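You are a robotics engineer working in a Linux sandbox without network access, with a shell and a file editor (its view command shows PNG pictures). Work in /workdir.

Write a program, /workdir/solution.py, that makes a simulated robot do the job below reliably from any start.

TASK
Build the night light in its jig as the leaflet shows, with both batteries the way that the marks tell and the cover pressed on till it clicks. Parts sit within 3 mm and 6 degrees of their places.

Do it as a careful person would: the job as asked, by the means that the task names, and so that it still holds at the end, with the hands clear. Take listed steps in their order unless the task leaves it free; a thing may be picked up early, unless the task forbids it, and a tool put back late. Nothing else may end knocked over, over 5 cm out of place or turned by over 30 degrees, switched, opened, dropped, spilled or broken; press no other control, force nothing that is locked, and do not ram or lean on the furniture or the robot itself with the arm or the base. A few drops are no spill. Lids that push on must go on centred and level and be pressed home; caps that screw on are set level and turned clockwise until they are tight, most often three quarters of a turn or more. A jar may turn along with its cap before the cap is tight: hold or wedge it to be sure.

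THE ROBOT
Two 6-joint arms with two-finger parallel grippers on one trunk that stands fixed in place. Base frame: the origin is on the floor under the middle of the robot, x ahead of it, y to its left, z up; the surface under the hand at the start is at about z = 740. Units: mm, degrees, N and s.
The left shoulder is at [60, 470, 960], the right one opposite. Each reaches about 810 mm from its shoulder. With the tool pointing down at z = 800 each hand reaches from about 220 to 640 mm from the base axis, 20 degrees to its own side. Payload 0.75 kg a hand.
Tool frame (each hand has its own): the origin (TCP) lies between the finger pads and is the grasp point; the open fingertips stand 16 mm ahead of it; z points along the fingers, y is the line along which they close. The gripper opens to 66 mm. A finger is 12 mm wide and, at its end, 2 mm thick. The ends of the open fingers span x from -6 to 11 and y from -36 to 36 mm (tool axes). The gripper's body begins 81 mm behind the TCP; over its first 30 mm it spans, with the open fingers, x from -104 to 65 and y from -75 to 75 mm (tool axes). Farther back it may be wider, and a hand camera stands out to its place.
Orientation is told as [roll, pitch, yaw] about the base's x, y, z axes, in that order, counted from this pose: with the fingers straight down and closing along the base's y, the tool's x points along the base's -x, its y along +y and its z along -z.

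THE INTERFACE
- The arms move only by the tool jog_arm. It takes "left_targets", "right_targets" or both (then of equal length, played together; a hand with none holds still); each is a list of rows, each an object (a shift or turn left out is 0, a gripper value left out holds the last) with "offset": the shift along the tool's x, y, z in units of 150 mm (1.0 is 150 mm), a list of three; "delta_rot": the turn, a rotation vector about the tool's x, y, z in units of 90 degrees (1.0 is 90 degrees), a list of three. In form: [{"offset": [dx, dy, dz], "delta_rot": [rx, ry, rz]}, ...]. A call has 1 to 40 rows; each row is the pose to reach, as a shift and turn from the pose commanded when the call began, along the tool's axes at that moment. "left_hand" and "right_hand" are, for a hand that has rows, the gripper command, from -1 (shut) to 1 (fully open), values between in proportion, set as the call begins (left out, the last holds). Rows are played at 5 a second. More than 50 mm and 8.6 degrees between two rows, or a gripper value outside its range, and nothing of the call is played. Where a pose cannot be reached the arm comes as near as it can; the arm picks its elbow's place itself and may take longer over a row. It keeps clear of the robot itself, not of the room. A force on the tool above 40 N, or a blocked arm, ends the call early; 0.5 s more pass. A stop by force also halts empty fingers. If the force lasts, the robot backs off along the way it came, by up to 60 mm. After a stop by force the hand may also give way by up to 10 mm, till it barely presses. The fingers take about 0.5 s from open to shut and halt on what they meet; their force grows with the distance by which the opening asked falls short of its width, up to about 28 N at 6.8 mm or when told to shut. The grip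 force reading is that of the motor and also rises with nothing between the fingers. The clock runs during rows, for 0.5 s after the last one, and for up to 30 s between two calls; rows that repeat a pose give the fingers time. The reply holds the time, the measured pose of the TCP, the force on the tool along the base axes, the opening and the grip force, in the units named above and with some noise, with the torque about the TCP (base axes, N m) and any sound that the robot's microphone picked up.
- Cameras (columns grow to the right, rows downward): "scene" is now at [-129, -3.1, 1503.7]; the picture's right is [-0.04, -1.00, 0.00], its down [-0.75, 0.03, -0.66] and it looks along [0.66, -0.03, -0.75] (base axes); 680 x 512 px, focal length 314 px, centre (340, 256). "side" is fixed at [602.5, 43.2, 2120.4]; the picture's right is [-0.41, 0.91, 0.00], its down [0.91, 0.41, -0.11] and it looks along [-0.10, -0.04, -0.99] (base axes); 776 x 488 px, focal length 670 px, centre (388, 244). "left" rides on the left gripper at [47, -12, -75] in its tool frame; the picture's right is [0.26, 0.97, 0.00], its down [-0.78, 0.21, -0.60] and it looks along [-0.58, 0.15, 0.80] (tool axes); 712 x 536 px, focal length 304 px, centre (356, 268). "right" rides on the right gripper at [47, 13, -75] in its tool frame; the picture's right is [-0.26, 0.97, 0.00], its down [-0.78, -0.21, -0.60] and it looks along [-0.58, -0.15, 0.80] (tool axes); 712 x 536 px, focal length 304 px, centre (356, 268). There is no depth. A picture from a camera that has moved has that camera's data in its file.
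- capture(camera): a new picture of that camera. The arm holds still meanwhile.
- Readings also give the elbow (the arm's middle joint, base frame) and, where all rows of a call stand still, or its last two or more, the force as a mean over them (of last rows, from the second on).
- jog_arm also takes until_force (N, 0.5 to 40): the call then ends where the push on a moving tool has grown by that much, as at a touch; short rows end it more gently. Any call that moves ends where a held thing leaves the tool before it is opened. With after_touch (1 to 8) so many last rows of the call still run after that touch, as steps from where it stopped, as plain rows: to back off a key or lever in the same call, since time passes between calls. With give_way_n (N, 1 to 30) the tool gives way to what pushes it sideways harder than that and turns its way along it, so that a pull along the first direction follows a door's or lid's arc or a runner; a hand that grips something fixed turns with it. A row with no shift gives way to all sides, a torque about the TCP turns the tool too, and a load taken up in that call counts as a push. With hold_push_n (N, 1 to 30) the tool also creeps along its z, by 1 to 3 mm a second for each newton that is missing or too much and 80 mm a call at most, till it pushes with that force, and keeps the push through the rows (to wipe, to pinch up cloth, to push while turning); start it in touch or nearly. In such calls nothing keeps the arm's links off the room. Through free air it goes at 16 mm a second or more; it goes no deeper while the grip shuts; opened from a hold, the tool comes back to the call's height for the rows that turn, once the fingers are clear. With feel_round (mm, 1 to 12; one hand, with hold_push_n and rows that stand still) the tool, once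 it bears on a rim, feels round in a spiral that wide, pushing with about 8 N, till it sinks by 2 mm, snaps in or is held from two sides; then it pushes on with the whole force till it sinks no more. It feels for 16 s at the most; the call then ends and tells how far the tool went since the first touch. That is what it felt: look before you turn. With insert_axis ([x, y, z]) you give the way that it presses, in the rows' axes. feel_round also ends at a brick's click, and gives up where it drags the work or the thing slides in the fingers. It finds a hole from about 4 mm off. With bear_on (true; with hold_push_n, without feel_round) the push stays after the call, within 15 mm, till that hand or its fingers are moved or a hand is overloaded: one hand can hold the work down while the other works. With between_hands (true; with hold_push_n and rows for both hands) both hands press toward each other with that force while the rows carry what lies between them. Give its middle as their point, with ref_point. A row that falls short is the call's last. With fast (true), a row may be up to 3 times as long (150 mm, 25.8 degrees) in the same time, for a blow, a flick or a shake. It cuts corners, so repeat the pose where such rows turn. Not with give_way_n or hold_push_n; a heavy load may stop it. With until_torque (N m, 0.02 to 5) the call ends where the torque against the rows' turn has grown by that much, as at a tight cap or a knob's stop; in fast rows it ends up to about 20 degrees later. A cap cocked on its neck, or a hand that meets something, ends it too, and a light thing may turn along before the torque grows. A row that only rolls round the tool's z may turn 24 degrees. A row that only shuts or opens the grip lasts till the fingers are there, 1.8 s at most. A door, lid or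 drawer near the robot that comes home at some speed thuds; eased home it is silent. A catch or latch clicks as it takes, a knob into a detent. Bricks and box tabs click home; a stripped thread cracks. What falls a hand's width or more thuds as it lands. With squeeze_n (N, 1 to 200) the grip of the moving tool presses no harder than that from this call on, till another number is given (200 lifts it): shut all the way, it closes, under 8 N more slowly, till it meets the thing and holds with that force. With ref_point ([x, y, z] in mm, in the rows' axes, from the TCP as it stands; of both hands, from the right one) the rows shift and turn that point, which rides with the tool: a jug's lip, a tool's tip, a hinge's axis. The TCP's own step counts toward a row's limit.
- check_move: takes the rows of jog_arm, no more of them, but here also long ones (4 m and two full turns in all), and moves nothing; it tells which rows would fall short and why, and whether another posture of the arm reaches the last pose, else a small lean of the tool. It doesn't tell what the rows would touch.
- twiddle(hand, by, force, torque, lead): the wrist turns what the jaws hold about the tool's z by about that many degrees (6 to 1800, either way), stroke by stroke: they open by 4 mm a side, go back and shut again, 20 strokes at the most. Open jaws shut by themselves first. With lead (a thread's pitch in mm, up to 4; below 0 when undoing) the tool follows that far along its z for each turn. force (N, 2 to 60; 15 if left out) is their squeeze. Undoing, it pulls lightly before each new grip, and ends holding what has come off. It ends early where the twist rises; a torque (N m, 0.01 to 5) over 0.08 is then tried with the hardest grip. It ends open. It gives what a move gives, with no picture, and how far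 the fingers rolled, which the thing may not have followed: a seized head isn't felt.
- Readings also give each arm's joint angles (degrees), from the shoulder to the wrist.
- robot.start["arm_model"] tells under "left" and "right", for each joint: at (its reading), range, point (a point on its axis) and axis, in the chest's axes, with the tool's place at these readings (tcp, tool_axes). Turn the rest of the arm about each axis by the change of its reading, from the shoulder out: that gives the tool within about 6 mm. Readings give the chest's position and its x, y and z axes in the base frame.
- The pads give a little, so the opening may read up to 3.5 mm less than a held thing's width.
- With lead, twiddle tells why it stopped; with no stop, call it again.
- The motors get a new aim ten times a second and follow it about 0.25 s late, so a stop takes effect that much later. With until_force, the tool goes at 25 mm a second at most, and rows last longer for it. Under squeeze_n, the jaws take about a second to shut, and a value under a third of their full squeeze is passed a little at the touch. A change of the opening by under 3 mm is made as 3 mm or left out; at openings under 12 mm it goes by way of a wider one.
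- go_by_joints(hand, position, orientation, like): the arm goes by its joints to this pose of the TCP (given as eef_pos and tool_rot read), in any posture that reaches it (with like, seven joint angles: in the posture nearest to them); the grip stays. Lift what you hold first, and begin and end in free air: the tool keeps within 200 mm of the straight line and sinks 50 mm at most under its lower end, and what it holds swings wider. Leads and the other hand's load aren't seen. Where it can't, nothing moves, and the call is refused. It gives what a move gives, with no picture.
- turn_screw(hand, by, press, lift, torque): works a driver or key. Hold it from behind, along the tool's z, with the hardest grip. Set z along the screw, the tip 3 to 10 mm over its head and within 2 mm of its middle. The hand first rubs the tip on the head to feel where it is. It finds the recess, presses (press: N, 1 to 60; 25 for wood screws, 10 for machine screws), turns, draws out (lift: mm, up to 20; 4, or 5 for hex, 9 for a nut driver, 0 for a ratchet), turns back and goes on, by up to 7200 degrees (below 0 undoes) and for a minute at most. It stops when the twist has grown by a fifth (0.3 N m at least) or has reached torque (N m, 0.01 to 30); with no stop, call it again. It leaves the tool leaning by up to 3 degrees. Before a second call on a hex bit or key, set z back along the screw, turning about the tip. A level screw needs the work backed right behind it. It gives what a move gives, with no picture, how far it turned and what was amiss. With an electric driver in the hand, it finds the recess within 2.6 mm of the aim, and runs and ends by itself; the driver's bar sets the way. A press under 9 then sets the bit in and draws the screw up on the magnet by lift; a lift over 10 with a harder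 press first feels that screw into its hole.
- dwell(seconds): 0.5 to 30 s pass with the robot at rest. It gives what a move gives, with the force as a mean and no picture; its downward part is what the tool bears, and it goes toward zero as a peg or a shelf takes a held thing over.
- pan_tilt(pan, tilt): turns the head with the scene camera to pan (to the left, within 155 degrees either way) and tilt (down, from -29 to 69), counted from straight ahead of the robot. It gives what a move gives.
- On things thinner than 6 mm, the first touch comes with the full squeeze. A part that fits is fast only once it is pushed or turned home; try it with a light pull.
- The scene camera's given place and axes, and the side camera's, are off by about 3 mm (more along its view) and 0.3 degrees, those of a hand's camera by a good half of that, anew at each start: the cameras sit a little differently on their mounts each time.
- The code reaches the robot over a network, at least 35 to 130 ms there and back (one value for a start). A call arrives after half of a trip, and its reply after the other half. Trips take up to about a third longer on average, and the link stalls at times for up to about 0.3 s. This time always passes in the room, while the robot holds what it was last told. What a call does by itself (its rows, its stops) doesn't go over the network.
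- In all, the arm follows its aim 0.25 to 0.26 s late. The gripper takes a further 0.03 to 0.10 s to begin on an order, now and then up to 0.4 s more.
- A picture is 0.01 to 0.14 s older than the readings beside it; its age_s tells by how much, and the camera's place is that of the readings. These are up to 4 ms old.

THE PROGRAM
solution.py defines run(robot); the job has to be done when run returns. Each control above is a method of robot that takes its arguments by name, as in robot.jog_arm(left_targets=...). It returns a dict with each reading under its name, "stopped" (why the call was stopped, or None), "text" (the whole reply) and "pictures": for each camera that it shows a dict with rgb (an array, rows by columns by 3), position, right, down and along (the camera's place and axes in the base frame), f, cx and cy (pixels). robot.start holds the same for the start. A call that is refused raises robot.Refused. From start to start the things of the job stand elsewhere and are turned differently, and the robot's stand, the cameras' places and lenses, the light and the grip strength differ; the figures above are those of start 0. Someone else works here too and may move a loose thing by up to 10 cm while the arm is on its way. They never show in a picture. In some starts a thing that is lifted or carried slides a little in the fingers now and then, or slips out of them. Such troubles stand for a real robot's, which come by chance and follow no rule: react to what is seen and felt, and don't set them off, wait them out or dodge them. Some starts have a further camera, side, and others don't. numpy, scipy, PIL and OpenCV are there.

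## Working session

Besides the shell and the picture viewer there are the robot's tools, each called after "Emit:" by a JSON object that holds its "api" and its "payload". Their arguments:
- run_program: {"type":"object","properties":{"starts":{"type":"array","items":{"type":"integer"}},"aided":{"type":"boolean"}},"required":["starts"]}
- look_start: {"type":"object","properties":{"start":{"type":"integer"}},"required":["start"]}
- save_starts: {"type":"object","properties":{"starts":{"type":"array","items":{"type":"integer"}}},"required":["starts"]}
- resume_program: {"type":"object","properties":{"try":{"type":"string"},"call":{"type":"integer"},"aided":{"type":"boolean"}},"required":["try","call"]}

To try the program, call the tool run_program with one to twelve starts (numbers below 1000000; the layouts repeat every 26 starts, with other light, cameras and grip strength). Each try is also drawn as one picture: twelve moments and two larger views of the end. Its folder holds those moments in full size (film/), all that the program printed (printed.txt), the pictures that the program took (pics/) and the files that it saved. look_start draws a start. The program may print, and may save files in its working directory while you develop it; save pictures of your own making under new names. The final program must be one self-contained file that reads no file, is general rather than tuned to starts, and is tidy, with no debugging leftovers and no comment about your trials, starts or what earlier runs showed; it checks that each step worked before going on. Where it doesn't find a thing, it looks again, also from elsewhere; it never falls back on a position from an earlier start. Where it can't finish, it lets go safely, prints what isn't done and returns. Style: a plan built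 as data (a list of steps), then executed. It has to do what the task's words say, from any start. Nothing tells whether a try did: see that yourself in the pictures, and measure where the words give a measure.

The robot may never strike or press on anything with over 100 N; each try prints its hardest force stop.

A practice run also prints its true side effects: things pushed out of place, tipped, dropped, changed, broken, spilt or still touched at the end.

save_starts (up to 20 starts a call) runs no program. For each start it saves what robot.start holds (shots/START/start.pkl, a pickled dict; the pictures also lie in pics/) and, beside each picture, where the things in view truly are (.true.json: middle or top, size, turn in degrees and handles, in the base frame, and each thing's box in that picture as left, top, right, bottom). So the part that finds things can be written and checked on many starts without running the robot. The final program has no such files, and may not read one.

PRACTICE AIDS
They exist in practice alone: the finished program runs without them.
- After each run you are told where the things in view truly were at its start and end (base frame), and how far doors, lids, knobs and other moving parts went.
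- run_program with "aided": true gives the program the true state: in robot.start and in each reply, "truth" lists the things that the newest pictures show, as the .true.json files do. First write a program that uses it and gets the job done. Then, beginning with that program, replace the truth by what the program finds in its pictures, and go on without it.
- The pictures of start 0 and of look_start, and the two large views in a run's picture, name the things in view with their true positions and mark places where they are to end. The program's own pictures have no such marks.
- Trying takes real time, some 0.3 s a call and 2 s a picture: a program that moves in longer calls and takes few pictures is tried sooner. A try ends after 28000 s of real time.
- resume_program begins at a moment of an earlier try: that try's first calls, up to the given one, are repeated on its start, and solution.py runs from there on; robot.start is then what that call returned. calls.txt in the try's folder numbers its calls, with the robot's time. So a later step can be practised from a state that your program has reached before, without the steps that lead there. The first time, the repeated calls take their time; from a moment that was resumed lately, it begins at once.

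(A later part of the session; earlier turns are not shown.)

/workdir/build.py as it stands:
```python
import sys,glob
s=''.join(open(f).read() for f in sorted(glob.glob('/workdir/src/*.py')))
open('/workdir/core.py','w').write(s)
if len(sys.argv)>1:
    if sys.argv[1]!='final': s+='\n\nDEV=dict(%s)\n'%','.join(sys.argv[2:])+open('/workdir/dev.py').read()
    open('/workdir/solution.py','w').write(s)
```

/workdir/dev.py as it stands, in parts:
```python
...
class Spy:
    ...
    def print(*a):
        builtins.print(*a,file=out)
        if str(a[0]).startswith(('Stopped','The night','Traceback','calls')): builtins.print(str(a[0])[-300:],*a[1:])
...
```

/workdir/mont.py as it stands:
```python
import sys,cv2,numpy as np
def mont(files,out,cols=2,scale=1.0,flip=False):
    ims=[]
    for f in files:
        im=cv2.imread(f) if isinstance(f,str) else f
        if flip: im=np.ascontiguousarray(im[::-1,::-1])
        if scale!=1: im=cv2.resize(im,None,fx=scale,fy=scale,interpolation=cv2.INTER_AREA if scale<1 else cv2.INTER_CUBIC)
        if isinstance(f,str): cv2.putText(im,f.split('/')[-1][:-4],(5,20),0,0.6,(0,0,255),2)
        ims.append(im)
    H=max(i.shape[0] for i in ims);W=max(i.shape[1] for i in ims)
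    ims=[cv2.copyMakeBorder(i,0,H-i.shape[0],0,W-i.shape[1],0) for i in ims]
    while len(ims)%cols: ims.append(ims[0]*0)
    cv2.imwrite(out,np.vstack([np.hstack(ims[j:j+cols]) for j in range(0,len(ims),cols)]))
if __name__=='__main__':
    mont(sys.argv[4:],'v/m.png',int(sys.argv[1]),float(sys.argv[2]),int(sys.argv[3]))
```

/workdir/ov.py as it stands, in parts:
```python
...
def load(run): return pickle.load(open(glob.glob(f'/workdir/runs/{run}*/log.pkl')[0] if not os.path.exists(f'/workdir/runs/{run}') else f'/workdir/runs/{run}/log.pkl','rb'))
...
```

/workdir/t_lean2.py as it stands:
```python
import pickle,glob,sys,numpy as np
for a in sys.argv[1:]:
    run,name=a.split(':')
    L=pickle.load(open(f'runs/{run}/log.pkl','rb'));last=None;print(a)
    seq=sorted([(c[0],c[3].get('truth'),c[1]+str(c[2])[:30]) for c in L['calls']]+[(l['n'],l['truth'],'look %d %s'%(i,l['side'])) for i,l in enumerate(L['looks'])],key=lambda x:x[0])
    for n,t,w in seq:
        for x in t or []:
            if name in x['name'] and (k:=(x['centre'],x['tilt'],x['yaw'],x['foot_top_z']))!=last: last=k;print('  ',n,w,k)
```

```bash
cd /workdir && ./sm.sh 047 | sed 's/srch([0-9]* [a-z ]* False)/s/g'; grep -vE "^ +~|^ look|False" runs/047_start131/dev.txt | cut -c1-170 | head -60; python t_lean2.py 047_start131:cover | head -40
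```

```text
047_start131 [cove] s s s s s s s s s s s s s s s R61>rest {#489 the upturned cover is not where it was} s s s s s s s s s s s s s s s s s s s s s s s s s R7r4>rest R0. push+ [mead] R0. [moun] R0.. [sun] R1.. [withdraw] | The night light is built. | calls 731 pictures 114 real 1005 cpu 118 MB 290
resumed at call 447
== 0 seat cover #447
 - locate #447
 survey 1 (#452) cover 619 -240 10
 - locate #478
 survey 15 (#482) upturn 619 -239 11
    ?17 upturned cover True 0.55 of 296 s3.7 / 0.55 of 296 s2.6 moved [26.3  2.1 -5.5 -0.5  0.1  6. ] vs truth [ -2.6  -3.4 -29.5] -0.1
   plan upturned cover right w56/66 cost 61.0 along -22 z 22 lean 24 cam up roll 0 REST [ 340. -180.] -90 (6 s)
 - pick #486
   TROUBLE #489 the upturned cover is not where it was
 - locate #489
 survey 19 (#492) cover 620 -240 10
 - locate #518
 survey 33 (#522) upturn 620 -241 11
 - locate #546
 survey 46 (#550) topple 619 -241 11
   plan toppled cover right w42/58 cost 7.6 along 1 z 45 lean 14 cam up roll 4 REST [ 400. -180.] 60 (8 s)
 - pick #552
   gap 42.1 F 32.8 off plan [-1.2 -0.1 -0.8 -0.2 -0.4 -0.3]
 - lay_down #564
 - release #570
 - locate #573
 survey 52 (#576) cover 368 -169 60
   plan cover right w56/66 cost 0.2 along -1 z 22 lean -18 cam up roll 0  (1 s)
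 - pick #579
   gap 55.4 F 32.9 off plan [ 0.5 -0.  -0.9 -0.   0.2  0.2]
 - insert #589
   misfit 56 over 46.5 beside 0.7 [-0.4  0.5 46.2  0.1  0.2 -0.1] vs truth [ 2.6 -1.3  0.4] -0.2
    ?58 cover True 0.69 of 759 s2.4 / 0.67 of 834 s1.6 moved [-0.6  0.3  0.3  0.7  0.1 -0.2] vs truth [ 2.1 -2.6  0.8] -0.1
    ?60 cover True 0.89 of 760 s1.2 / 0.79 of 834 s1.3 moved [-0.1  0.2  0.1  0.3  0.2 -0. ] vs truth [ 2.3 -2.7  1.4] -0.3
   peck [-0.3 -0.3  0.6 -0.1 -0.1 -0.1]
   misfit 64 over 0.6 beside 0.9 [ 0.8 -0.2  0.4 -0.3 -0.2 -0.1] vs truth [ 2.2 -2.6  0.6] -0.3
   !#606 jog_arm 24 heard: snap
   pushed (10, 17, 24, 30) True moved [ 0.6  1.7 -5. ]
 - release #607
== 1 seat meadow pane #609
 - locate #609
   plan meadow pane right w3/45 cost 0.5 along -1 z 29 lean -12 cam up roll 0  (0 s)
 - pick #612
   gap 1.8 F 32.6 off plan [ 0.4 -0.  -1.4  0.   0.  -0. ]
 - insert #624
   misfit 68 over 50.4 beside 8.6 [ 0.1  8.5 50.2  0.1 -0.2  0.2] vs truth [ 2.6 -2.4  0.7] 0.1
   peck [ 0.   0.   0.2 -0.1 -0.1 -0. ]
   misfit 76 over 0.3 beside 0.5 [ 0.5  0.2  0.  -0.1 -0.4 -0.1] vs truth [ 3.1 -2.8  1.2] -0.2
 - release #641
 - locate #643
   misfit 78 over -0.7 beside 0.7 [-0.7 -0.2 -0.8 -0.4 -0.1 -0.2] vs truth [ 2.8 -1.7  0.4] -0.4
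   misfit 78 over -0.7 beside 0.7 [-0.7 -0.2 -0.8 -0.4 -0.1 -0.2] vs truth [ 2.8 -1.7  0.4] -0.4
   misfit 78 over -0.7 beside 0.7 [-0.7 -0.2 -0.8 -0.4 -0.1 -0.2] vs truth [ 2.8 -1.7  0.4] -0.4
== 2 seat mountain pane #646
 - locate #646
   plan mountain pane right w3/45 cost 0.7 along -2 z 68 lean -24 cam up roll 0  (0 s)
 - pick #649
   gap 1.8 F 33.5 off plan [ 0.2  0.  -1.7 -0.  -0.1 -0. ]
 - insert #661
   misfit 83 over 49.7 beside 8.4 [ 1.1  8.  49.3 -0.  -0.4  0.3] vs truth [ 2.9 -0.9  5.4] 0.1
   peck [-1.8  3.2 11.7  0.7  0.6 -0.1]
   misfit 91 over 11.8 beside 2.8 [-0.6  2.6 11.7  0.3  0.1 -0.1] vs truth [ 3.1 -2.9  0.8] 0.6
   peck [-0.  -0.   0.2  0.1 -0.1 -0.1]
   misfit 93 over 0.1 beside 0.9 [ 0.9 -0.  -0.2  0.3 -0.3 -0.1] vs truth [ 2.5 -3.2  0.9] 0.6
047_start131:cover
   448 jog_arm{} ([628.0, -230.0, 768.0], 90, 7.0, [740.0, 796.0])
   563 jog_arm{'right_hand': -1.0} ([629.0, -229.0, 768.0], 90, 7.0, [740.0, 796.0])
   564 jog_arm{} ([625.0, -231.0, 811.0], 91, 7.0, [782.0, 839.0])
   565 jog_arm{} ([373.0, -170.0, 815.0], 25, -121.0, [783.0, 848.0])
   566 jog_arm{} ([373.0, -170.0, 815.0], 25, -121.0, [783.0, 847.0])
   568 jog_arm{} ([373.0, -172.0, 771.0], 25, -120.0, [740.0, 802.0])
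   569 jog_arm{} ([373.0, -171.0, 771.0], 24, -120.0, [740.0, 802.0])
   570 jog_arm{} ([374.0, -170.0, 771.0], 24, -120.0, [740.0, 801.0])
   571 jog_arm{'right_hand': 0.4969696969696 ([372.0, -169.0, 770.0], 20, -120.0, [740.0, 799.0])
   572 jog_arm{} ([370.0, -167.0, 761.0], 0, -120.0, [740.0, 782.0])
   588 jog_arm{'right_hand': -1.0} ([369.0, -167.0, 761.0], 0, -120.0, [740.0, 783.0])
   589 jog_arm{} ([369.0, -169.0, 807.0], 0, -121.0, [785.0, 829.0])
   590 jog_arm{} ([539.0, -100.0, 824.0], 0, 90.0, [803.0, 846.0])
   591 jog_arm{} ([540.0, -100.0, 823.0], 0, 90.0, [801.0, 844.0])
   594 jog_arm{} ([541.0, -101.0, 815.0], 1, 90.0, [793.0, 837.0])
   597 jog_arm{} ([539.0, -101.0, 786.0], 1, 90.0, [763.0, 808.0])
   599 look 62 right ([539.0, -101.0, 785.0], 1, 90.0, [763.0, 808.0])
   600 jog_arm{} ([539.0, -100.0, 777.0], 0, 90.0, [755.0, 799.0])
   601 jog_arm{} ([539.0, -100.0, 777.0], 0, 90.0, [755.0, 798.0])
   602 look 63 left ([540.0, -100.0, 777.0], 0, 90.0, [755.0, 798.0])
   604 jog_arm{'hold_push_n': 10, 'insert_ax ([541.0, -99.0, 776.0], 0, 90.0, [755.0, 798.0])
   606 jog_arm{'hold_push_n': 24, 'insert_ax ([541.0, -100.0, 775.0], 0, 90.0, [754.0, 797.0])
   608 jog_arm{'right_hand': 0.9090909090909 ([540.0, -100.0, 775.0], 0, 90.0, [754.0, 797.0])
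```

```bash
cd /workdir && ls runs/045_start2008; grep -n -i -E "stop|force" runs/045_start2008/calls.txt | cut -c1-300 | head; head -5 runs/045_start2008/calls.txt | cut -c1-200; python build.py dev
```

```text
calls.txt
film
film.png
pics
printed.txt
solution.py
1 1.9 s go_by_joints
2 2.7 s go_by_joints
3 4.2 s go_by_joints
4 5.7 s go_by_joints
5 6.9 s pan_tilt
```

Emit:
{"api": "run_program", "payload": {"starts": [157,162,129,130,132,133,134,135,137,139,140,141], "aided": true}}

```text
start 157: the program ran to its end; ended at 756 s after 432 calls; force stops 0; side effects: none; picture: runs/048_start157/film.png
truly, at the start (base frame, mm): light bar middle [550.0, 160.0, 759.0], turned -90.0 degrees; meadow pane middle [485.0, -350.0, 776.0], turned -90.0 degrees; mountain pane middle [550.0, -350.0, 795.0], turned -90.0 degrees; sun pane middle [615.0, -350.0, 814.0], turned -90.0 degrees; battery middle [414.0, -134.0, 747.0], turned -63.0 degrees; battery middle [402.0, -203.0, 747.0], turned 13.0 degrees; wooden cover middle [643.0, -108.0, 761.0], turned 98.0 degrees; night light chassis middle [540.0, -100.0, 764.0], turned -90.0 degrees
truly, at the end (base frame, mm): light bar middle [541.0, -100.0, 777.0], turned -90.0 degrees; meadow pane middle [528.0, -100.0, 815.0], turned -90.0 degrees; mountain pane middle [540.0, -99.0, 834.0], turned -90.0 degrees; sun pane middle [552.0, -99.0, 852.0], turned -90.0 degrees; battery middle [540.0, -71.0, 765.0], turned -90.0 degrees; battery middle [540.0, -129.0, 765.0], turned -90.0 degrees; wooden cover middle [540.0, -100.0, 775.0], turned 90.0 degrees
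The night light is built.
calls 432 pictures 150 real 1224 cpu 95 MB 322

start 162: the program ran to its end; ended at 741 s after 486 calls; force stops 0; side effects: none; picture: runs/048_start162/film.png
truly, at the start (base frame, mm): light bar middle [600.0, 260.0, 759.0], turned -90.0 degrees; meadow pane middle [535.0, -250.0, 776.0], turned -90.0 degrees; mountain pane middle [600.0, -250.0, 795.0], turned -90.0 degrees; sun pane middle [665.0, -250.0, 814.0], turned -90.0 degrees; battery middle [453.0, 90.0, 747.0], turned 44.0 degrees; battery middle [473.0, -106.0, 747.0], turned 133.0 degrees; wooden cover middle [670.0, 260.0, 769.0], turned -90.0 degrees; night light chassis middle [590.0, 0.0, 764.0], turned -90.0 degrees
truly, at the end (base frame, mm): light bar middle [589.0, -1.0, 777.0], turned -90.0 degrees; meadow pane middle [577.0, -1.0, 815.0], turned -90.0 degrees; mountain pane middle [589.0, -1.0, 834.0], turned -90.0 degrees; sun pane middle [601.0, -1.0, 852.0], turned -90.0 degrees; battery middle [590.0, 28.0, 765.0], turned -90.0 degrees; battery middle [590.0, -30.0, 765.0], turned -89.0 degrees; wooden cover middle [590.0, -1.0, 775.0], turned -90.0 degrees
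The night light is built.
calls 486 pictures 180 real 1283 cpu 57 MB 276

start 129: the program ran to its end; ended at 618 s after 343 calls; force stops 0; side effects: none; picture: runs/048_start129/film.png
truly, at the start (base frame, mm): light bar middle [550.0, 160.0, 759.0], turned -90.0 degrees; meadow pane middle [485.0, -350.0, 776.0], turned -90.0 degrees; mountain pane middle [550.0, -350.0, 795.0], turned -90.0 degrees; sun pane middle [615.0, -350.0, 814.0], turned -90.0 degrees; battery middle [426.0, 258.0, 753.0], turned -5.0 degrees; battery middle [394.0, -29.0, 747.0], turned 85.0 degrees; wooden cover middle [690.0, 246.0, 765.0], turned 125.0 degrees; night light chassis middle [540.0, -100.0, 764.0], turned -90.0 degrees
truly, at the end (base frame, mm): light bar middle [539.0, -100.0, 777.0], turned -90.0 degrees; meadow pane middle [527.0, -100.0, 815.0], turned -90.0 degrees; mountain pane middle [539.0, -100.0, 834.0], turned -90.0 degrees; sun pane middle [552.0, -99.0, 852.0], turned -90.0 degrees; battery middle [540.0, -71.0, 765.0], turned -90.0 degrees; battery middle [540.0, -129.0, 765.0], turned -90.0 degrees; wooden cover middle [540.0, -100.0, 775.0], turned 90.0 degrees
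The night light is built.
calls 343 pictures 121 real 1025 cpu 62 MB 317

start 130: the program ran to its end; ended at 605 s after 357 calls; force stops 0; side effects: none; picture: runs/048_start130/film.png
truly, at the start (base frame, mm): light bar middle [550.0, 260.0, 759.0], turned -90.0 degrees; meadow pane middle [485.0, -250.0, 776.0], turned -90.0 degrees; mountain pane middle [550.0, -250.0, 795.0], turned -90.0 degrees; sun pane middle [615.0, -250.0, 814.0], turned -90.0 degrees; battery middle [443.0, 81.0, 747.0], turned 162.0 degrees; battery middle [453.0, 10.0, 747.0], turned -8.0 degrees; wooden cover middle [620.0, 260.0, 769.0], turned -89.0 degrees; night light chassis middle [540.0, 0.0, 764.0], turned -90.0 degrees
truly, at the end (base frame, mm): light bar middle [540.0, 1.0, 777.0], turned -90.0 degrees; meadow pane middle [528.0, 0.0, 815.0], turned -90.0 degrees; mountain pane middle [540.0, 1.0, 834.0], turned -90.0 degrees; sun pane middle [550.0, 1.0, 852.0], turned -90.0 degrees; battery middle [540.0, 29.0, 765.0], turned -90.0 degrees; battery middle [540.0, -29.0, 766.0], turned -89.0 degrees; wooden cover middle [540.0, 0.0, 775.0], turned -90.0 degrees
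The night light is built.
calls 357 pictures 130 real 1081 cpu 47 MB 266

start 132: the program ran to its end; ended at 601 s after 339 calls; force stops 0; side effects: none; picture: runs/048_start132/film.png
truly, at the start (base frame, mm): light bar middle [550.0, 260.0, 759.0], turned -90.0 degrees; meadow pane middle [485.0, -250.0, 776.0], turned -90.0 degrees; mountain pane middle [550.0, -250.0, 795.0], turned -90.0 degrees; sun pane middle [615.0, -250.0, 814.0], turned -90.0 degrees; battery middle [532.0, 146.0, 747.0], turned 170.0 degrees; battery middle [478.0, 407.0, 747.0], turned -132.0 degrees; wooden cover middle [654.0, 302.0, 769.0], turned -111.0 degrees; night light chassis middle [540.0, 0.0, 764.0], turned -90.0 degrees
truly, at the end (base frame, mm): light bar middle [540.0, 0.0, 777.0], turned -90.0 degrees; meadow pane middle [529.0, 0.0, 815.0], turned -90.0 degrees; mountain pane middle [541.0, 1.0, 834.0], turned -90.0 degrees; sun pane middle [552.0, 1.0, 852.0], turned -90.0 degrees; battery middle [541.0, -29.0, 765.0], turned -90.0 degrees; battery middle [540.0, 29.0, 765.0], turned -89.0 degrees; wooden cover middle [540.0, 0.0, 775.0], turned 90.0 degrees
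The night light is built.
calls 339 pictures 120 real 990 cpu 47 MB 278

start 133: the program ran to its end; ended at 661 s after 362 calls; force stops 0; side effects: none; picture: runs/048_start133/film.png
truly, at the start (base frame, mm): light bar middle [550.0, 160.0, 759.0], turned -90.0 degrees; meadow pane middle [485.0, -350.0, 776.0], turned -90.0 degrees; mountain pane middle [550.0, -350.0, 795.0], turned -90.0 degrees; sun pane middle [615.0, -350.0, 814.0], turned -90.0 degrees; battery middle [423.0, 218.0, 752.0], turned -3.0 degrees; battery middle [365.0, -81.0, 747.0], turned 43.0 degrees; wooden cover middle [680.0, 274.0, 765.0], turned -27.0 degrees; night light chassis middle [540.0, -100.0, 764.0], turned -90.0 degrees
truly, at the end (base frame, mm): light bar middle [540.0, -100.0, 777.0], turned -90.0 degrees; meadow pane middle [528.0, -99.0, 815.0], turned -90.0 degrees; mountain pane middle [540.0, -99.0, 834.0], turned -90.0 degrees; sun pane middle [552.0, -99.0, 852.0], turned -90.0 degrees; battery middle [540.0, -71.0, 765.0], turned -90.0 degrees; battery middle [540.0, -129.0, 765.0], turned -90.0 degrees; wooden cover middle [540.0, -100.0, 775.0], turned 90.0 degrees
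The night light is built.
calls 362 pictures 127 real 1110 cpu 68 MB 313

start 134: the program ran to its end; ended at 634 s after 363 calls; force stops 0; side effects: none; picture: runs/048_start134/film.png
truly, at the start (base frame, mm): light bar middle [550.0, 260.0, 759.0], turned -90.0 degrees; meadow pane middle [485.0, -250.0, 776.0], turned -90.0 degrees; mountain pane middle [550.0, -250.0, 795.0], turned -90.0 degrees; sun pane middle [615.0, -250.0, 814.0], turned -90.0 degrees; battery middle [406.0, 96.0, 747.0], turned 153.0 degrees; battery middle [681.0, 96.0, 747.0], turned 64.0 degrees; wooden cover middle [620.0, 260.0, 769.0], turned -90.0 degrees; night light chassis middle [540.0, 0.0, 764.0], turned -90.0 degrees
truly, at the end (base frame, mm): light bar middle [540.0, 1.0, 777.0], turned -90.0 degrees; meadow pane middle [529.0, 1.0, 815.0], turned -90.0 degrees; mountain pane middle [540.0, 1.0, 834.0], turned -90.0 degrees; sun pane middle [553.0, 1.0, 852.0], turned -90.0 degrees; battery middle [540.0, -29.0, 765.0], turned -90.0 degrees; battery middle [540.0, 29.0, 765.0], turned -90.0 degrees; wooden cover middle [540.0, 0.0, 775.0], turned -90.0 degrees
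The night light is built.
calls 363 pictures 128 real 1057 cpu 54 MB 277

start 135: the program ran to its end; ended at 579 s after 318 calls; force stops 0; side effects: none; picture: runs/048_start135/film.png
truly, at the start (base frame, mm): light bar middle [550.0, 160.0, 759.0], turned -90.0 degrees; meadow pane middle [485.0, -350.0, 776.0], turned -90.0 degrees; mountain pane middle [550.0, -350.0, 795.0], turned -90.0 degrees; sun pane middle [615.0, -350.0, 814.0], turned -90.0 degrees; battery middle [406.0, -64.0, 747.0], turned 127.0 degrees; battery middle [362.0, 58.0, 747.0], turned -51.0 degrees; wooden cover middle [711.0, 208.0, 766.0], turned 144.0 degrees; night light chassis middle [540.0, -100.0, 764.0], turned -90.0 degrees
truly, at the end (base frame, mm): light bar middle [540.0, -100.0, 777.0], turned -90.0 degrees; meadow pane middle [528.0, -99.0, 815.0], turned -90.0 degrees; mountain pane middle [540.0, -99.0, 834.0], turned -90.0 degrees; sun pane middle [552.0, -99.0, 852.0], turned -90.0 degrees; battery middle [540.0, -129.0, 765.0], turned -90.0 degrees; battery middle [540.0, -71.0, 765.0], turned -91.0 degrees; wooden cover middle [540.0, -100.0, 775.0], turned -90.0 degrees
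The night light is built.
calls 318 pictures 110 real 981 cpu 63 MB 308

start 137: the program ran to its end; ended at 841 s after 506 calls; force stops 0; side effects: none; picture: runs/048_start137/film.png
truly, at the start (base frame, mm): light bar middle [550.0, 160.0, 759.0], turned -90.0 degrees; meadow pane middle [485.0, -350.0, 776.0], turned -90.0 degrees; mountain pane middle [550.0, -350.0, 795.0], turned -90.0 degrees; sun pane middle [615.0, -350.0, 814.0], turned -90.0 degrees; battery middle [372.0, -186.0, 747.0], turned -10.0 degrees; battery middle [477.0, -41.0, 747.0], turned 113.0 degrees; wooden cover middle [386.0, 92.0, 766.0], turned -25.0 degrees; night light chassis middle [540.0, -100.0, 764.0], turned -90.0 degrees
truly, at the end (base frame, mm): light bar middle [539.0, -100.0, 777.0], turned -90.0 degrees; meadow pane middle [528.0, -100.0, 815.0], turned -90.0 degrees; mountain pane middle [539.0, -99.0, 834.0], turned -90.0 degrees; sun pane middle [551.0, -100.0, 852.0], turned -90.0 degrees; battery middle [540.0, -129.0, 766.0], turned -90.0 degrees; battery middle [540.0, -71.0, 765.0], turned -90.0 degrees; wooden cover middle [539.0, -100.0, 775.0], turned 90.0 degrees
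The night light is built.
calls 506 pictures 187 real 1371 cpu 98 MB 353

start 139: the program ran to its end; ended at 597 s after 364 calls; force stops 0; side effects: none; picture: runs/048_start139/film.png
truly, at the start (base frame, mm): light bar middle [550.0, 260.0, 759.0], turned -90.0 degrees; meadow pane middle [485.0, -250.0, 776.0], turned -90.0 degrees; mountain pane middle [550.0, -250.0, 795.0], turned -90.0 degrees; sun pane middle [615.0, -250.0, 814.0], turned -90.0 degrees; battery middle [422.0, 299.0, 752.0], turned -12.0 degrees; battery middle [449.0, -38.0, 747.0], turned 36.0 degrees; wooden cover middle [666.0, 341.0, 766.0], turned 100.0 degrees; night light chassis middle [540.0, 0.0, 764.0], turned -90.0 degrees
truly, at the end (base frame, mm): light bar middle [540.0, -1.0, 777.0], turned -90.0 degrees; meadow pane middle [528.0, -1.0, 815.0], turned -90.0 degrees; mountain pane middle [539.0, -1.0, 834.0], turned -90.0 degrees; sun pane middle [552.0, -1.0, 852.0], turned -90.0 degrees; battery middle [540.0, 29.0, 765.0], turned -89.0 degrees; battery middle [540.0, -29.0, 766.0], turned -90.0 degrees; wooden cover middle [540.0, 0.0, 775.0], turned 90.0 degrees
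The night light is built.
calls 364 pictures 133 real 1047 cpu 46 MB 268

start 140: the program ran to its end; ended at 570 s after 311 calls; force stops 0; side effects: none; picture: runs/048_start140/film.png
truly, at the start (base frame, mm): light bar middle [550.0, 260.0, 759.0], turned -90.0 degrees; meadow pane middle [485.0, -250.0, 776.0], turned -90.0 degrees; mountain pane middle [550.0, -250.0, 795.0], turned -90.0 degrees; sun pane middle [615.0, -250.0, 814.0], turned -90.0 degrees; battery middle [442.0, 35.0, 747.0], turned 23.0 degrees; battery middle [420.0, 221.0, 752.0], turned -5.0 degrees; wooden cover middle [618.0, 288.0, 769.0], turned 96.0 degrees; night light chassis middle [540.0, 0.0, 764.0], turned -90.0 degrees
truly, at the end (base frame, mm): light bar middle [540.0, 0.0, 777.0], turned -90.0 degrees; meadow pane middle [528.0, -1.0, 815.0], turned -90.0 degrees; mountain pane middle [540.0, 0.0, 834.0], turned -90.0 degrees; sun pane middle [552.0, 0.0, 852.0], turned -90.0 degrees; battery middle [540.0, -30.0, 766.0], turned -90.0 degrees; battery middle [541.0, 28.0, 765.0], turned -90.0 degrees; wooden cover middle [540.0, -1.0, 775.0], turned 90.0 degrees
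The night light is built.
calls 311 pictures 111 real 983 cpu 55 MB 312

start 141: the program ran to its end; ended at 527 s after 318 calls; force stops 0; side effects: none; picture: runs/048_start141/film.png
truly, at the start (base frame, mm): light bar middle [550.0, 260.0, 759.0], turned -90.0 degrees; meadow pane middle [485.0, -250.0, 776.0], turned -90.0 degrees; mountain pane middle [550.0, -250.0, 795.0], turned -90.0 degrees; sun pane middle [615.0, -250.0, 814.0], turned -90.0 degrees; battery middle [385.0, 226.0, 747.0], turned 133.0 degrees; battery middle [487.0, -14.0, 747.0], turned 94.0 degrees; wooden cover middle [404.0, 104.0, 766.0], turned 43.0 degrees; night light chassis middle [540.0, 0.0, 764.0], turned -90.0 degrees
truly, at the end (base frame, mm): light bar middle [540.0, 1.0, 777.0], turned -90.0 degrees; meadow pane middle [528.0, 0.0, 815.0], turned -90.0 degrees; mountain pane middle [539.0, 0.0, 834.0], turned -90.0 degrees; sun pane middle [552.0, 0.0, 852.0], turned -90.0 degrees; battery middle [540.0, 29.0, 765.0], turned -90.0 degrees; battery middle [540.0, -29.0, 766.0], turned -90.0 degrees; wooden cover middle [540.0, 0.0, 775.0], turned 90.0 degrees
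The night light is built.
calls 318 pictures 113 real 931 cpu 44 MB 274
```

```bash
cd /workdir && sed -i 's/^print(d\[5:\].*/s=" ".join(out+[cur]);s=re.sub(r"(srch\\(\\d+ [a-z ]* False\\) ?)+",lambda m:"s%d "%m[0].count("srch"),s);print(d[5:],s.replace("The night light is built.","OK").split("| calls")[0])/' sm.sh && ./sm.sh 048
```

```text
048_start129 [firs] L0>rest R1. push+ [seco] R0. push+ [ligh] L1>rest R1. [cove] L2>rest R0. push+ [mead] R0. [moun] R0.. [sun] R0. [withdraw] | OK 
048_start130 [firs] L5r6. push+ [seco] L5 [ligh] L5. [cove] L1. push- R1. push- L1. push+ [mead] R1. [moun] R1. [sun] R1. [withdraw] | OK 
048_start132 [firs] L1 {#30 the first battery is not where it was} s1 L1. push+ [seco] L3e>rest R2. push+ [ligh] L1. [cove] L3r4>rest L0. push+ [mead] R1.. [moun] R1. [sun] R1. [withdraw] | OK 
048_start133 [firs] L0>rest R0. push+ [seco] R0 [ligh] L1>rest R1. [cove] L1>rest R0. push+ [mead] R0.. [moun] R0.... [sun] R0.. [withdraw] | OK 
048_start134 [firs] L0>rest L19er-6>rest L2. push+ [seco] L0>rest R2. push+ [ligh] L1.. [cove] R2. push+ [mead] R1. [moun] R1. [sun] R1.... [withdraw] | OK 
048_start135 [firs] R2r6 [seco] R0 [ligh] L1>rest R1. [cove] L1>rest R0. push+ [mead] R0. [moun] R0. [sun] R0. [withdraw] | OK 
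048_start137 [firs] R4r-12. push- R0r6 {#70 the first battery is not where it was} R1 {#79 the first battery is not where it was} R4r12 {#90 the first battery is not where it was} R5r12 {#102 the first battery is not where it was} R7 {#111 the first battery is not where it was} srch(45 second battery True [) R7 {#120 the first battery is not where it was} R8r12 {#129 the first battery is not where it was} R9r18 {#140 the first battery is not where it was} R11r18 {#151 the first battery is not where it was} R10r12 {#160 the first battery is not where it was} R15r18. push- push+ [seco] R4. push+ [ligh] L2>rest R5. [cove] L0>rest R3 <!#339 jog_arm stopped in row 5 (right hand): the held thing left the tool; the commanded pose is now the measu> {#339 the right arm was stopped: stopped in row 5 (right hand): the held thing left} srch(123 cover True [437.2) R4. push+ [mead] R2... [moun] R2.. [sun] R1. [withdraw] | OK 
048_start139 [firs] L5r12. push+ [seco] R1>rest R2. push+ [ligh] L1. [cove] L7r8 {#167 the fingers missed the cover} L2. push+ [mead] R1. [moun] R1... [sun] R1... UP UP [withdraw] | OK 
048_start140 [firs] L2r6. push+ [seco] L5. push+ [ligh] L1>rest R3. [cove] L1.. push+ [mead] R1. [moun] R1. [sun] R1. [withdraw] | OK 
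048_start141 [firs] L2. push- push+ [seco] R4e>rest R2. push+ [ligh] L1. [cove] L1. push+ [mead] R1. [moun] R1. [sun] R1. [withdraw] | OK 
048_start157 [firs] R1. push+ [seco] R0. push+ [ligh] L1>rest {#109 the light bar can't be put down as it is held} {#109 the light bar can't be put down as it is held} ASIDE L2>rest <!#130 jog_arm stopped in row 6 (left hand): the held thing left the tool; the commanded pose is now the measur> {#130 the left arm was stopped: stopped in row 6 (left hand): the held thing left t} L3>rest R1. [cove] R29r18 <!#204 jog_arm stopped in row 10 (right hand): the held thing left the tool; the commanded pose is now the meas> {#204 the right arm was stopped: stopped in row 10 (right hand): the held thing lef} R29r13. push- push+ [mead] R0. [moun] R0. [sun] R1. UP UP UP UP [withdraw] | OK 
048_start162 [firs] L5. push- push+ [seco] R5. push- push+ [ligh] L13r6.. [cove] L14r8 {#189 the left arm can't get there from where it stands}.. push- push+ [mead] R5... [moun] R7.. [sun] R16r4. UP UP UP UP UP UP UP UP [withdraw] | OK 
```

```bash
cd /workdir && awk '/== 4/,/== 5/' runs/048_start137/dev.txt | grep -vE "~travel|~trim|whiter" | cut -c1-175 | head -90; python t_lean2.py 048_start137:battery 2>/dev/null | awk '!s[$0]++' | head -0
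```

```text
== 4 seat first battery #24
 - locate #24
 look 9 (#26) left
    ~9 first battery True 0.77 of 45 s1.4 moved [-3.9 -7.5 -0.4 -0.1  0.1 -7.5] vs truth [  4.7 -15.1  -0. ] -1.3
    ~9 first battery True 0.74 of 45 s0.6 moved [-0.3  0.1 -0.3 -0.1 -0.   0.4] vs truth [-1.3 -0.5  0. ] -0.8
    ?9 cover True 0.78 of 68 s1.5 / 0.78 of 70 s1.1 moved [ 7.3  4.2  0.5 -3.5  2.5 -1.7] vs truth [ 0.4  1.4 -1.4] -0.8
    ~9 light bar True 0.94 of 254 s0.8 moved [ 2.9 -4.7  2.2 -0.2  0.4 -0.8] vs truth [ 1.6 -0.5  0.6] -0.5
   plan first battery right w14/25 cost 4.2 along -1 z -2 lean -12 cam up roll -12  (0 s)
 - pick #26
 look 10 (#30) right
    ~10 first battery True 0.74 of 48 s0.6 moved [-0.2 -0.  -0.3 -0.1  0.1  0. ] vs truth [-2.  -1.8 -0. ] -0.6
 look 11 (#32) right
    ?11 tray True 0.65 of 17 s0.2 / 0.65 of 17 s0.1 moved [ 0.1  0.   0.1  0.  -0.  -0. ] 
    ~11 first battery True 0.70 of 55 s0.4 moved [-0.  -0.1 -0.  -0.   0.   0.1] vs truth [-2.1 -2.   0. ] -0.5
 look 12 (#34) right
    ?12 first battery True 0.69 of 56 s0.5 / 0.92 of 55 s0.7 moved [-0.  -0.  -0.1 -0.   0.   0.4] vs truth [-2.1 -2.   0. ] -0.2
   gap 12.5 F 30.0 off plan [ 0.9 -0.  -0.3 -0.1 -0.  -0. ]
 - insert #38
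   misfit 12 over 30.2 beside 3.0 [ 2.9  3.5 29.9 -0.1 -0.1 -0.2] vs truth [-1.8 -2.   1. ] 0.4
 look 13 (#42) left
    ~13 first battery True 0.81 of 17 s0.3 moved [-0.1 -0.2 -0.3 -0.   0.   0.1] vs truth [-2.5 -1.3  0.6] 0.5
 look 14 (#43) right
    ~14 first battery True 0.97 of 65 s0.5 moved [ 0.4 -0.  -0.4  0.   0.1 -0.3] vs truth [-2.9 -1.6  0.5] 0.3
 look 15 (#45) left
    ~15 first battery True 0.79 of 17 s0.1 moved [-0.  0.  0. -0. -0.  0.] vs truth [-3.4 -1.6 -0. ] -0.4
 look 16 (#46) right
    ~16 first battery True 0.97 of 66 s0.3 moved [ 0.  -0.  -0.1  0.   0.1 -0.1] vs truth [-3.4 -1.6 -0. ] -0.5
 look 17 (#48) left
    ~17 first battery True 0.82 of 17 s0.3 moved [-0.   0.   0.1 -0.  -0.1  0. ] vs truth [-3.4 -1.6  0.2] 0.5
 look 18 (#49) right
    ~18 first battery True 0.97 of 66 s0.3 moved [ 0.  -0.  -0.1  0.   0.  -0.1] vs truth [-3.3 -1.6  0.3] 0.4
   peck [-4.2  3.1  5.6  0.8  0.9 -0.1]
 look 19 (#55) left
    ?19 first battery True 0.58 of 24 s0.1 / 0.87 of 19 s0.9 moved [ 0.  -0.1  0.   0.   0.1 -0. ] vs truth [-2.8 -1.5 -1.3] -1.3
 look 20 (#56) right
    ~20 first battery True 0.73 of 62 s2.1 moved [-0.5 -0.2  0.1 -0.3  1.9  0.7] vs truth [-3.2 -1.  -1.1] -0.5
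   misfit 20 over 7.4 beside 5.3 [-4.7  2.6  5.9  0.5  2.9  0.6] vs truth [-3.2 -1.  -1.1] -0.5
   pushed (6, 11) False moved [-0.6 -0.2 -0.1]
 - release #59
 - locate #61
 look 21 (#62) left
    ?21 first battery True 0.20 of 31 s0.7 / 0.89 of 24 s1.9 moved [-2.3 -0.8 -1.9 -0.  13.1 12.1] vs truth [-3.  -2.6 -0.7] -0.0
 look 22 (#63) right
    ~22 first battery True 0.77 of 71 s0.6 moved [-0.8  0.   0.4  0.1  1.2  0.2] vs truth [-3.2 -2.  -0.1] 0.2
   misfit 22 over 13.2 beside 11.1 [-7.8  0.1  5.9  0.1 17.1 13.1] vs truth [-3.2 -2.  -0.1] 0.2
 look 23 (#66) right
    ~23 first battery True 0.75 of 65 s2.3 moved [-8.   0.6  3.4 -0.  -1.7 10.1] vs truth [-2.7 -1.9 -2.6] -3.3
   misfit 23 over 4.1 beside 9.7 [-8.   0.6  3.4 -0.  -1.7 10.1] vs truth [-2.7 -1.9 -2.6] -3.3
   misfit 23 over 4.1 beside 9.7 [-8.   0.6  3.4 -0.  -1.7 10.1] vs truth [-2.7 -1.9 -2.6] -3.3
   plan first battery right w14/25 cost 0.8 along -1 z -3 lean -18 cam up roll 6  (0 s)
 - pick #66
 look 24 (#69) right
    ?24 first battery True 0.40 of 80 s1.5 / 0.85 of 73 s1.6 moved [ 1.  -0.6 -1.6 -0.  17.7  3.4] vs truth [-3.1 -3.  -4.1] 0.2
   TROUBLE #70 the first battery is not where it was
 - locate #70
 look 25 (#71) left
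    ~25 first battery True 0.92 of 24 s2.0 moved [-1.9  0.1  3.3 -0.   0.4  0.2] vs truth [-3.2 -2.1 -0.4] 0.3
 look 26 (#72) right
    ~26 first battery True 0.91 of 63 s0.3 moved [ 0.   0.  -0.  -0.   0.3 -0.1] vs truth [-3.2 -2.1 -0.4] 0.3
   misfit 26 over 12.7 beside 11.1 [-7.8  0.1  5.5 -1.7 16.7 13.5] vs truth [-3.2 -2.1 -0.4] 0.3
 look 27 (#75) right
    ~27 first battery True 0.83 of 65 s2.6 moved [-8.   0.3  3.8  0.   1.1 12.2] vs truth [-3.  -2.  -2.2] -1.1
    ~27 second battery True 0.96 of 25 s0.9 moved [ 6.   4.8  0.1 -0.  -0.  -0.6] vs truth [-19.4   1.    0.1] -2.2
   misfit 27 over 4.2 beside 10.2 [-8.   0.3  3.7  0.   1.1 12.2] vs truth [-3.  -1.9 -2.2] -1.1
   misfit 27 over 4.2 beside 10.2 [-8.   0.3  3.7  0.   1.1 12.2] vs truth [-3.  -1.9 -2.2] -1.1
   plan first battery right w14/25 cost 1.3 along -2 z -2 lean -36 cam up roll 0  (1 s)
 - pick #75
 look 28 (#78) right
    ?28 tray True 0.59 of 24 s0.1 / 0.75 of 25 s0.1 moved [ 0.  -0.  -0.1  0.  -0.   0. ] 
    ~28 first battery True 0.83 of 79 s3.1 moved [-0.1 -0.3  0.4  0.1 11.1  1.5] vs truth [-3.4 -2.  -1.8] 0.3
   TROUBLE #79 the first battery is not where it was
 - locate #79
 look 29 (#80) left
    ?29 first battery True 0.50 of 25 s0.2 / 0.80 of 24 s0.5 moved [-0.2 -0.1  1.7 -0.   4.   1.1] vs truth [-3.5 -2.1 -0.1] 1.5
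 look 30 (#81) right
    ~30 first battery True 0.90 of 70 s0.5 moved [ 0.1  0.1  0.1 -0.   0.8 -0.9] vs truth [-3.3 -2.2  0.1] 0.6
   misfit 30 over 13.3 beside 11.3 [-7.9  0.1  6.  -1.7 16.8 13.8] vs truth [-3.3 -2.2  0.1] 0.6
 look 31 (#84) right
    ~31 first battery True 0.79 of 66 s2.3 moved [-7.7  0.7  3.  -0.   1.  10.5] vs truth [-2.7 -2.3 -2.9] -2.8
    ?31 second battery True 0.65 of 17 s0.2 / 0.82 of 17 s0.5 moved [ 0.   0.1 -0.   0.  -0.   0.5] vs truth [-19.7   0.6   0.1] -1.6
   misfit 31 over 3.4 beside 9.7 [-7.7  0.7  3.  -0.   1.  10.5] vs truth [-2.7 -2.3 -2.9] -2.8
   misfit 31 over 3.4 beside 9.7 [-7.7  0.7  3.  -0.   1.  10.5] vs truth [-2.7 -2.3 -2.9] -2.8
   plan first battery right w14/25 cost 4.2 along -2 z -2 lean -30 cam up roll 12  (1 s)
 - pick #84
 look 32 (#87) right
    ~32 first battery True 0.74 of 77 s2.1 moved [-0.5 -0.3  0.5  0.   6.9  1.9] vs truth [-3.  -1.8 -2.4] -0.9
 look 33 (#89) right
    ~33 first battery True 0.76 of 84 s1.1 moved [ 0.1 -0.1  0.2  0.   1.7  0.4] vs truth [-3.  -1.9 -2.2] -0.4
   TROUBLE #90 the first battery is not where it was
 - locate #90
```

```bash
cd /workdir && python - <<'E'
from ov import *
D=load('048_start137');last=None
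for n,k,kw,o in D['calls']:
    if n>200: break
    t=sorted((x['centre'],x['yaw'],x['tilt']) for x in o.get('truth') or [] if 'battery' in x['name'])
    if t and t!=last: print(n,k[:4],kw if k!='go_by_joints' else '',t,o.get('right_finger_gap'));last=t
E
```

```text
1 go_b  [([372.0, -186.0, 747.0], -10.0, 0), ([477.0, -41.0, 747.0], 113.0, 34)] 66.0
37 jog_ {'right_hand': -1.0} [([372.0, -186.0, 747.0], -10.0, 0), ([477.0, -41.0, 747.0], 113.0, 33)] 12.5
38 jog_ {} [([372.0, -186.0, 747.0], -10.0, 0), ([477.0, -41.0, 776.0], 113.0, 33)] 12.5
39 jog_ {} [([372.0, -186.0, 747.0], -10.0, 0), ([540.0, -73.0, 797.0], -90.0, 10)] 12.5
41 jog_ {} [([372.0, -186.0, 747.0], -10.0, 0), ([540.0, -74.0, 796.0], -91.0, 10)] 12.5
44 jog_ {} [([372.0, -186.0, 747.0], -10.0, 0), ([540.0, -74.0, 787.0], -90.0, 10)] 12.5
47 jog_ {} [([372.0, -186.0, 747.0], -10.0, 0), ([540.0, -74.0, 783.0], -91.0, 10)] 12.5
50 jog_ {} [([372.0, -186.0, 747.0], -10.0, 0), ([541.0, -68.0, 778.0], -90.0, 9)] 12.5
51 jog_ {} [([372.0, -186.0, 747.0], -10.0, 0), ([541.0, -68.0, 776.0], -90.0, 9)] 12.5
52 jog_ {} [([372.0, -186.0, 747.0], -10.0, 0), ([542.0, -68.0, 774.0], -89.0, 14)] 12.5
53 jog_ {} [([372.0, -186.0, 747.0], -10.0, 0), ([542.0, -67.0, 774.0], -89.0, 13)] 12.5
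58 jog_ {'hold_push_n': 11, 'insert_axis': [-0.4139946620796446, -0.3064083050139783, 0.8571594778032976]} [([372.0, -186.0, 747.0], -10.0, 0), ([542.0, -67.0, 773.0], -89.0, 13)] 12.5
60 jog_ {'right_hand': -0.36363636363636365} [([372.0, -186.0, 747.0], -10.0, 0), ([540.0, -63.0, 772.0], -77.0, 19)] 20.7
176 jog_ {'right_hand': -1.0} [([372.0, -186.0, 747.0], -10.0, 0), ([541.0, -63.0, 772.0], -76.0, 19)] 12.3
177 jog_ {} [([372.0, -186.0, 747.0], -10.0, 0), ([540.0, -62.0, 801.0], -75.0, 20)] 12.3
178 jog_ {} [([372.0, -186.0, 747.0], -10.0, 0), ([537.0, -75.0, 795.0], -89.0, 17)] 12.3
179 jog_ {} [([372.0, -186.0, 747.0], -10.0, 0), ([537.0, -74.0, 795.0], -89.0, 17)] 12.3
182 jog_ {} [([372.0, -186.0, 747.0], -10.0, 0), ([540.0, -71.0, 790.0], -90.0, 16)] 12.3
185 jog_ {} [([372.0, -186.0, 747.0], -10.0, 0), ([537.0, -73.0, 784.0], -90.0, 17)] 12.5
188 jog_ {} [([372.0, -186.0, 747.0], -10.0, 0), ([544.0, -68.0, 780.0], -90.0, 16)] 12.5
189 jog_ {} [([372.0, -186.0, 747.0], -10.0, 0), ([542.0, -70.0, 775.0], -90.0, 16)] 12.5
190 jog_ {} [([372.0, -186.0, 747.0], -10.0, 0), ([543.0, -71.0, 771.0], -90.0, 17)] 12.5
191 jog_ {} [([372.0, -186.0, 747.0], -10.0, 0), ([543.0, -71.0, 771.0], -90.0, 16)] 12.5
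192 jog_ {} [([372.0, -186.0, 747.0], -10.0, 0), ([543.0, -70.0, 770.0], -90.0, 17)] 12.5
197 go_b  [([372.0, -186.0, 747.0], -10.0, 0), ([543.0, -71.0, 770.0], -90.0, 17)] 12.5
198 jog_ {'right_hand': -0.36363636363636365} [([372.0, -186.0, 747.0], -10.0, 0), ([541.0, -71.0, 770.0], -90.0, 12)] 20.7
199 jog_ {} [([372.0, -186.0, 747.0], -10.0, 0), ([541.0, -71.0, 770.0], -90.0, 13)] 20.7
```

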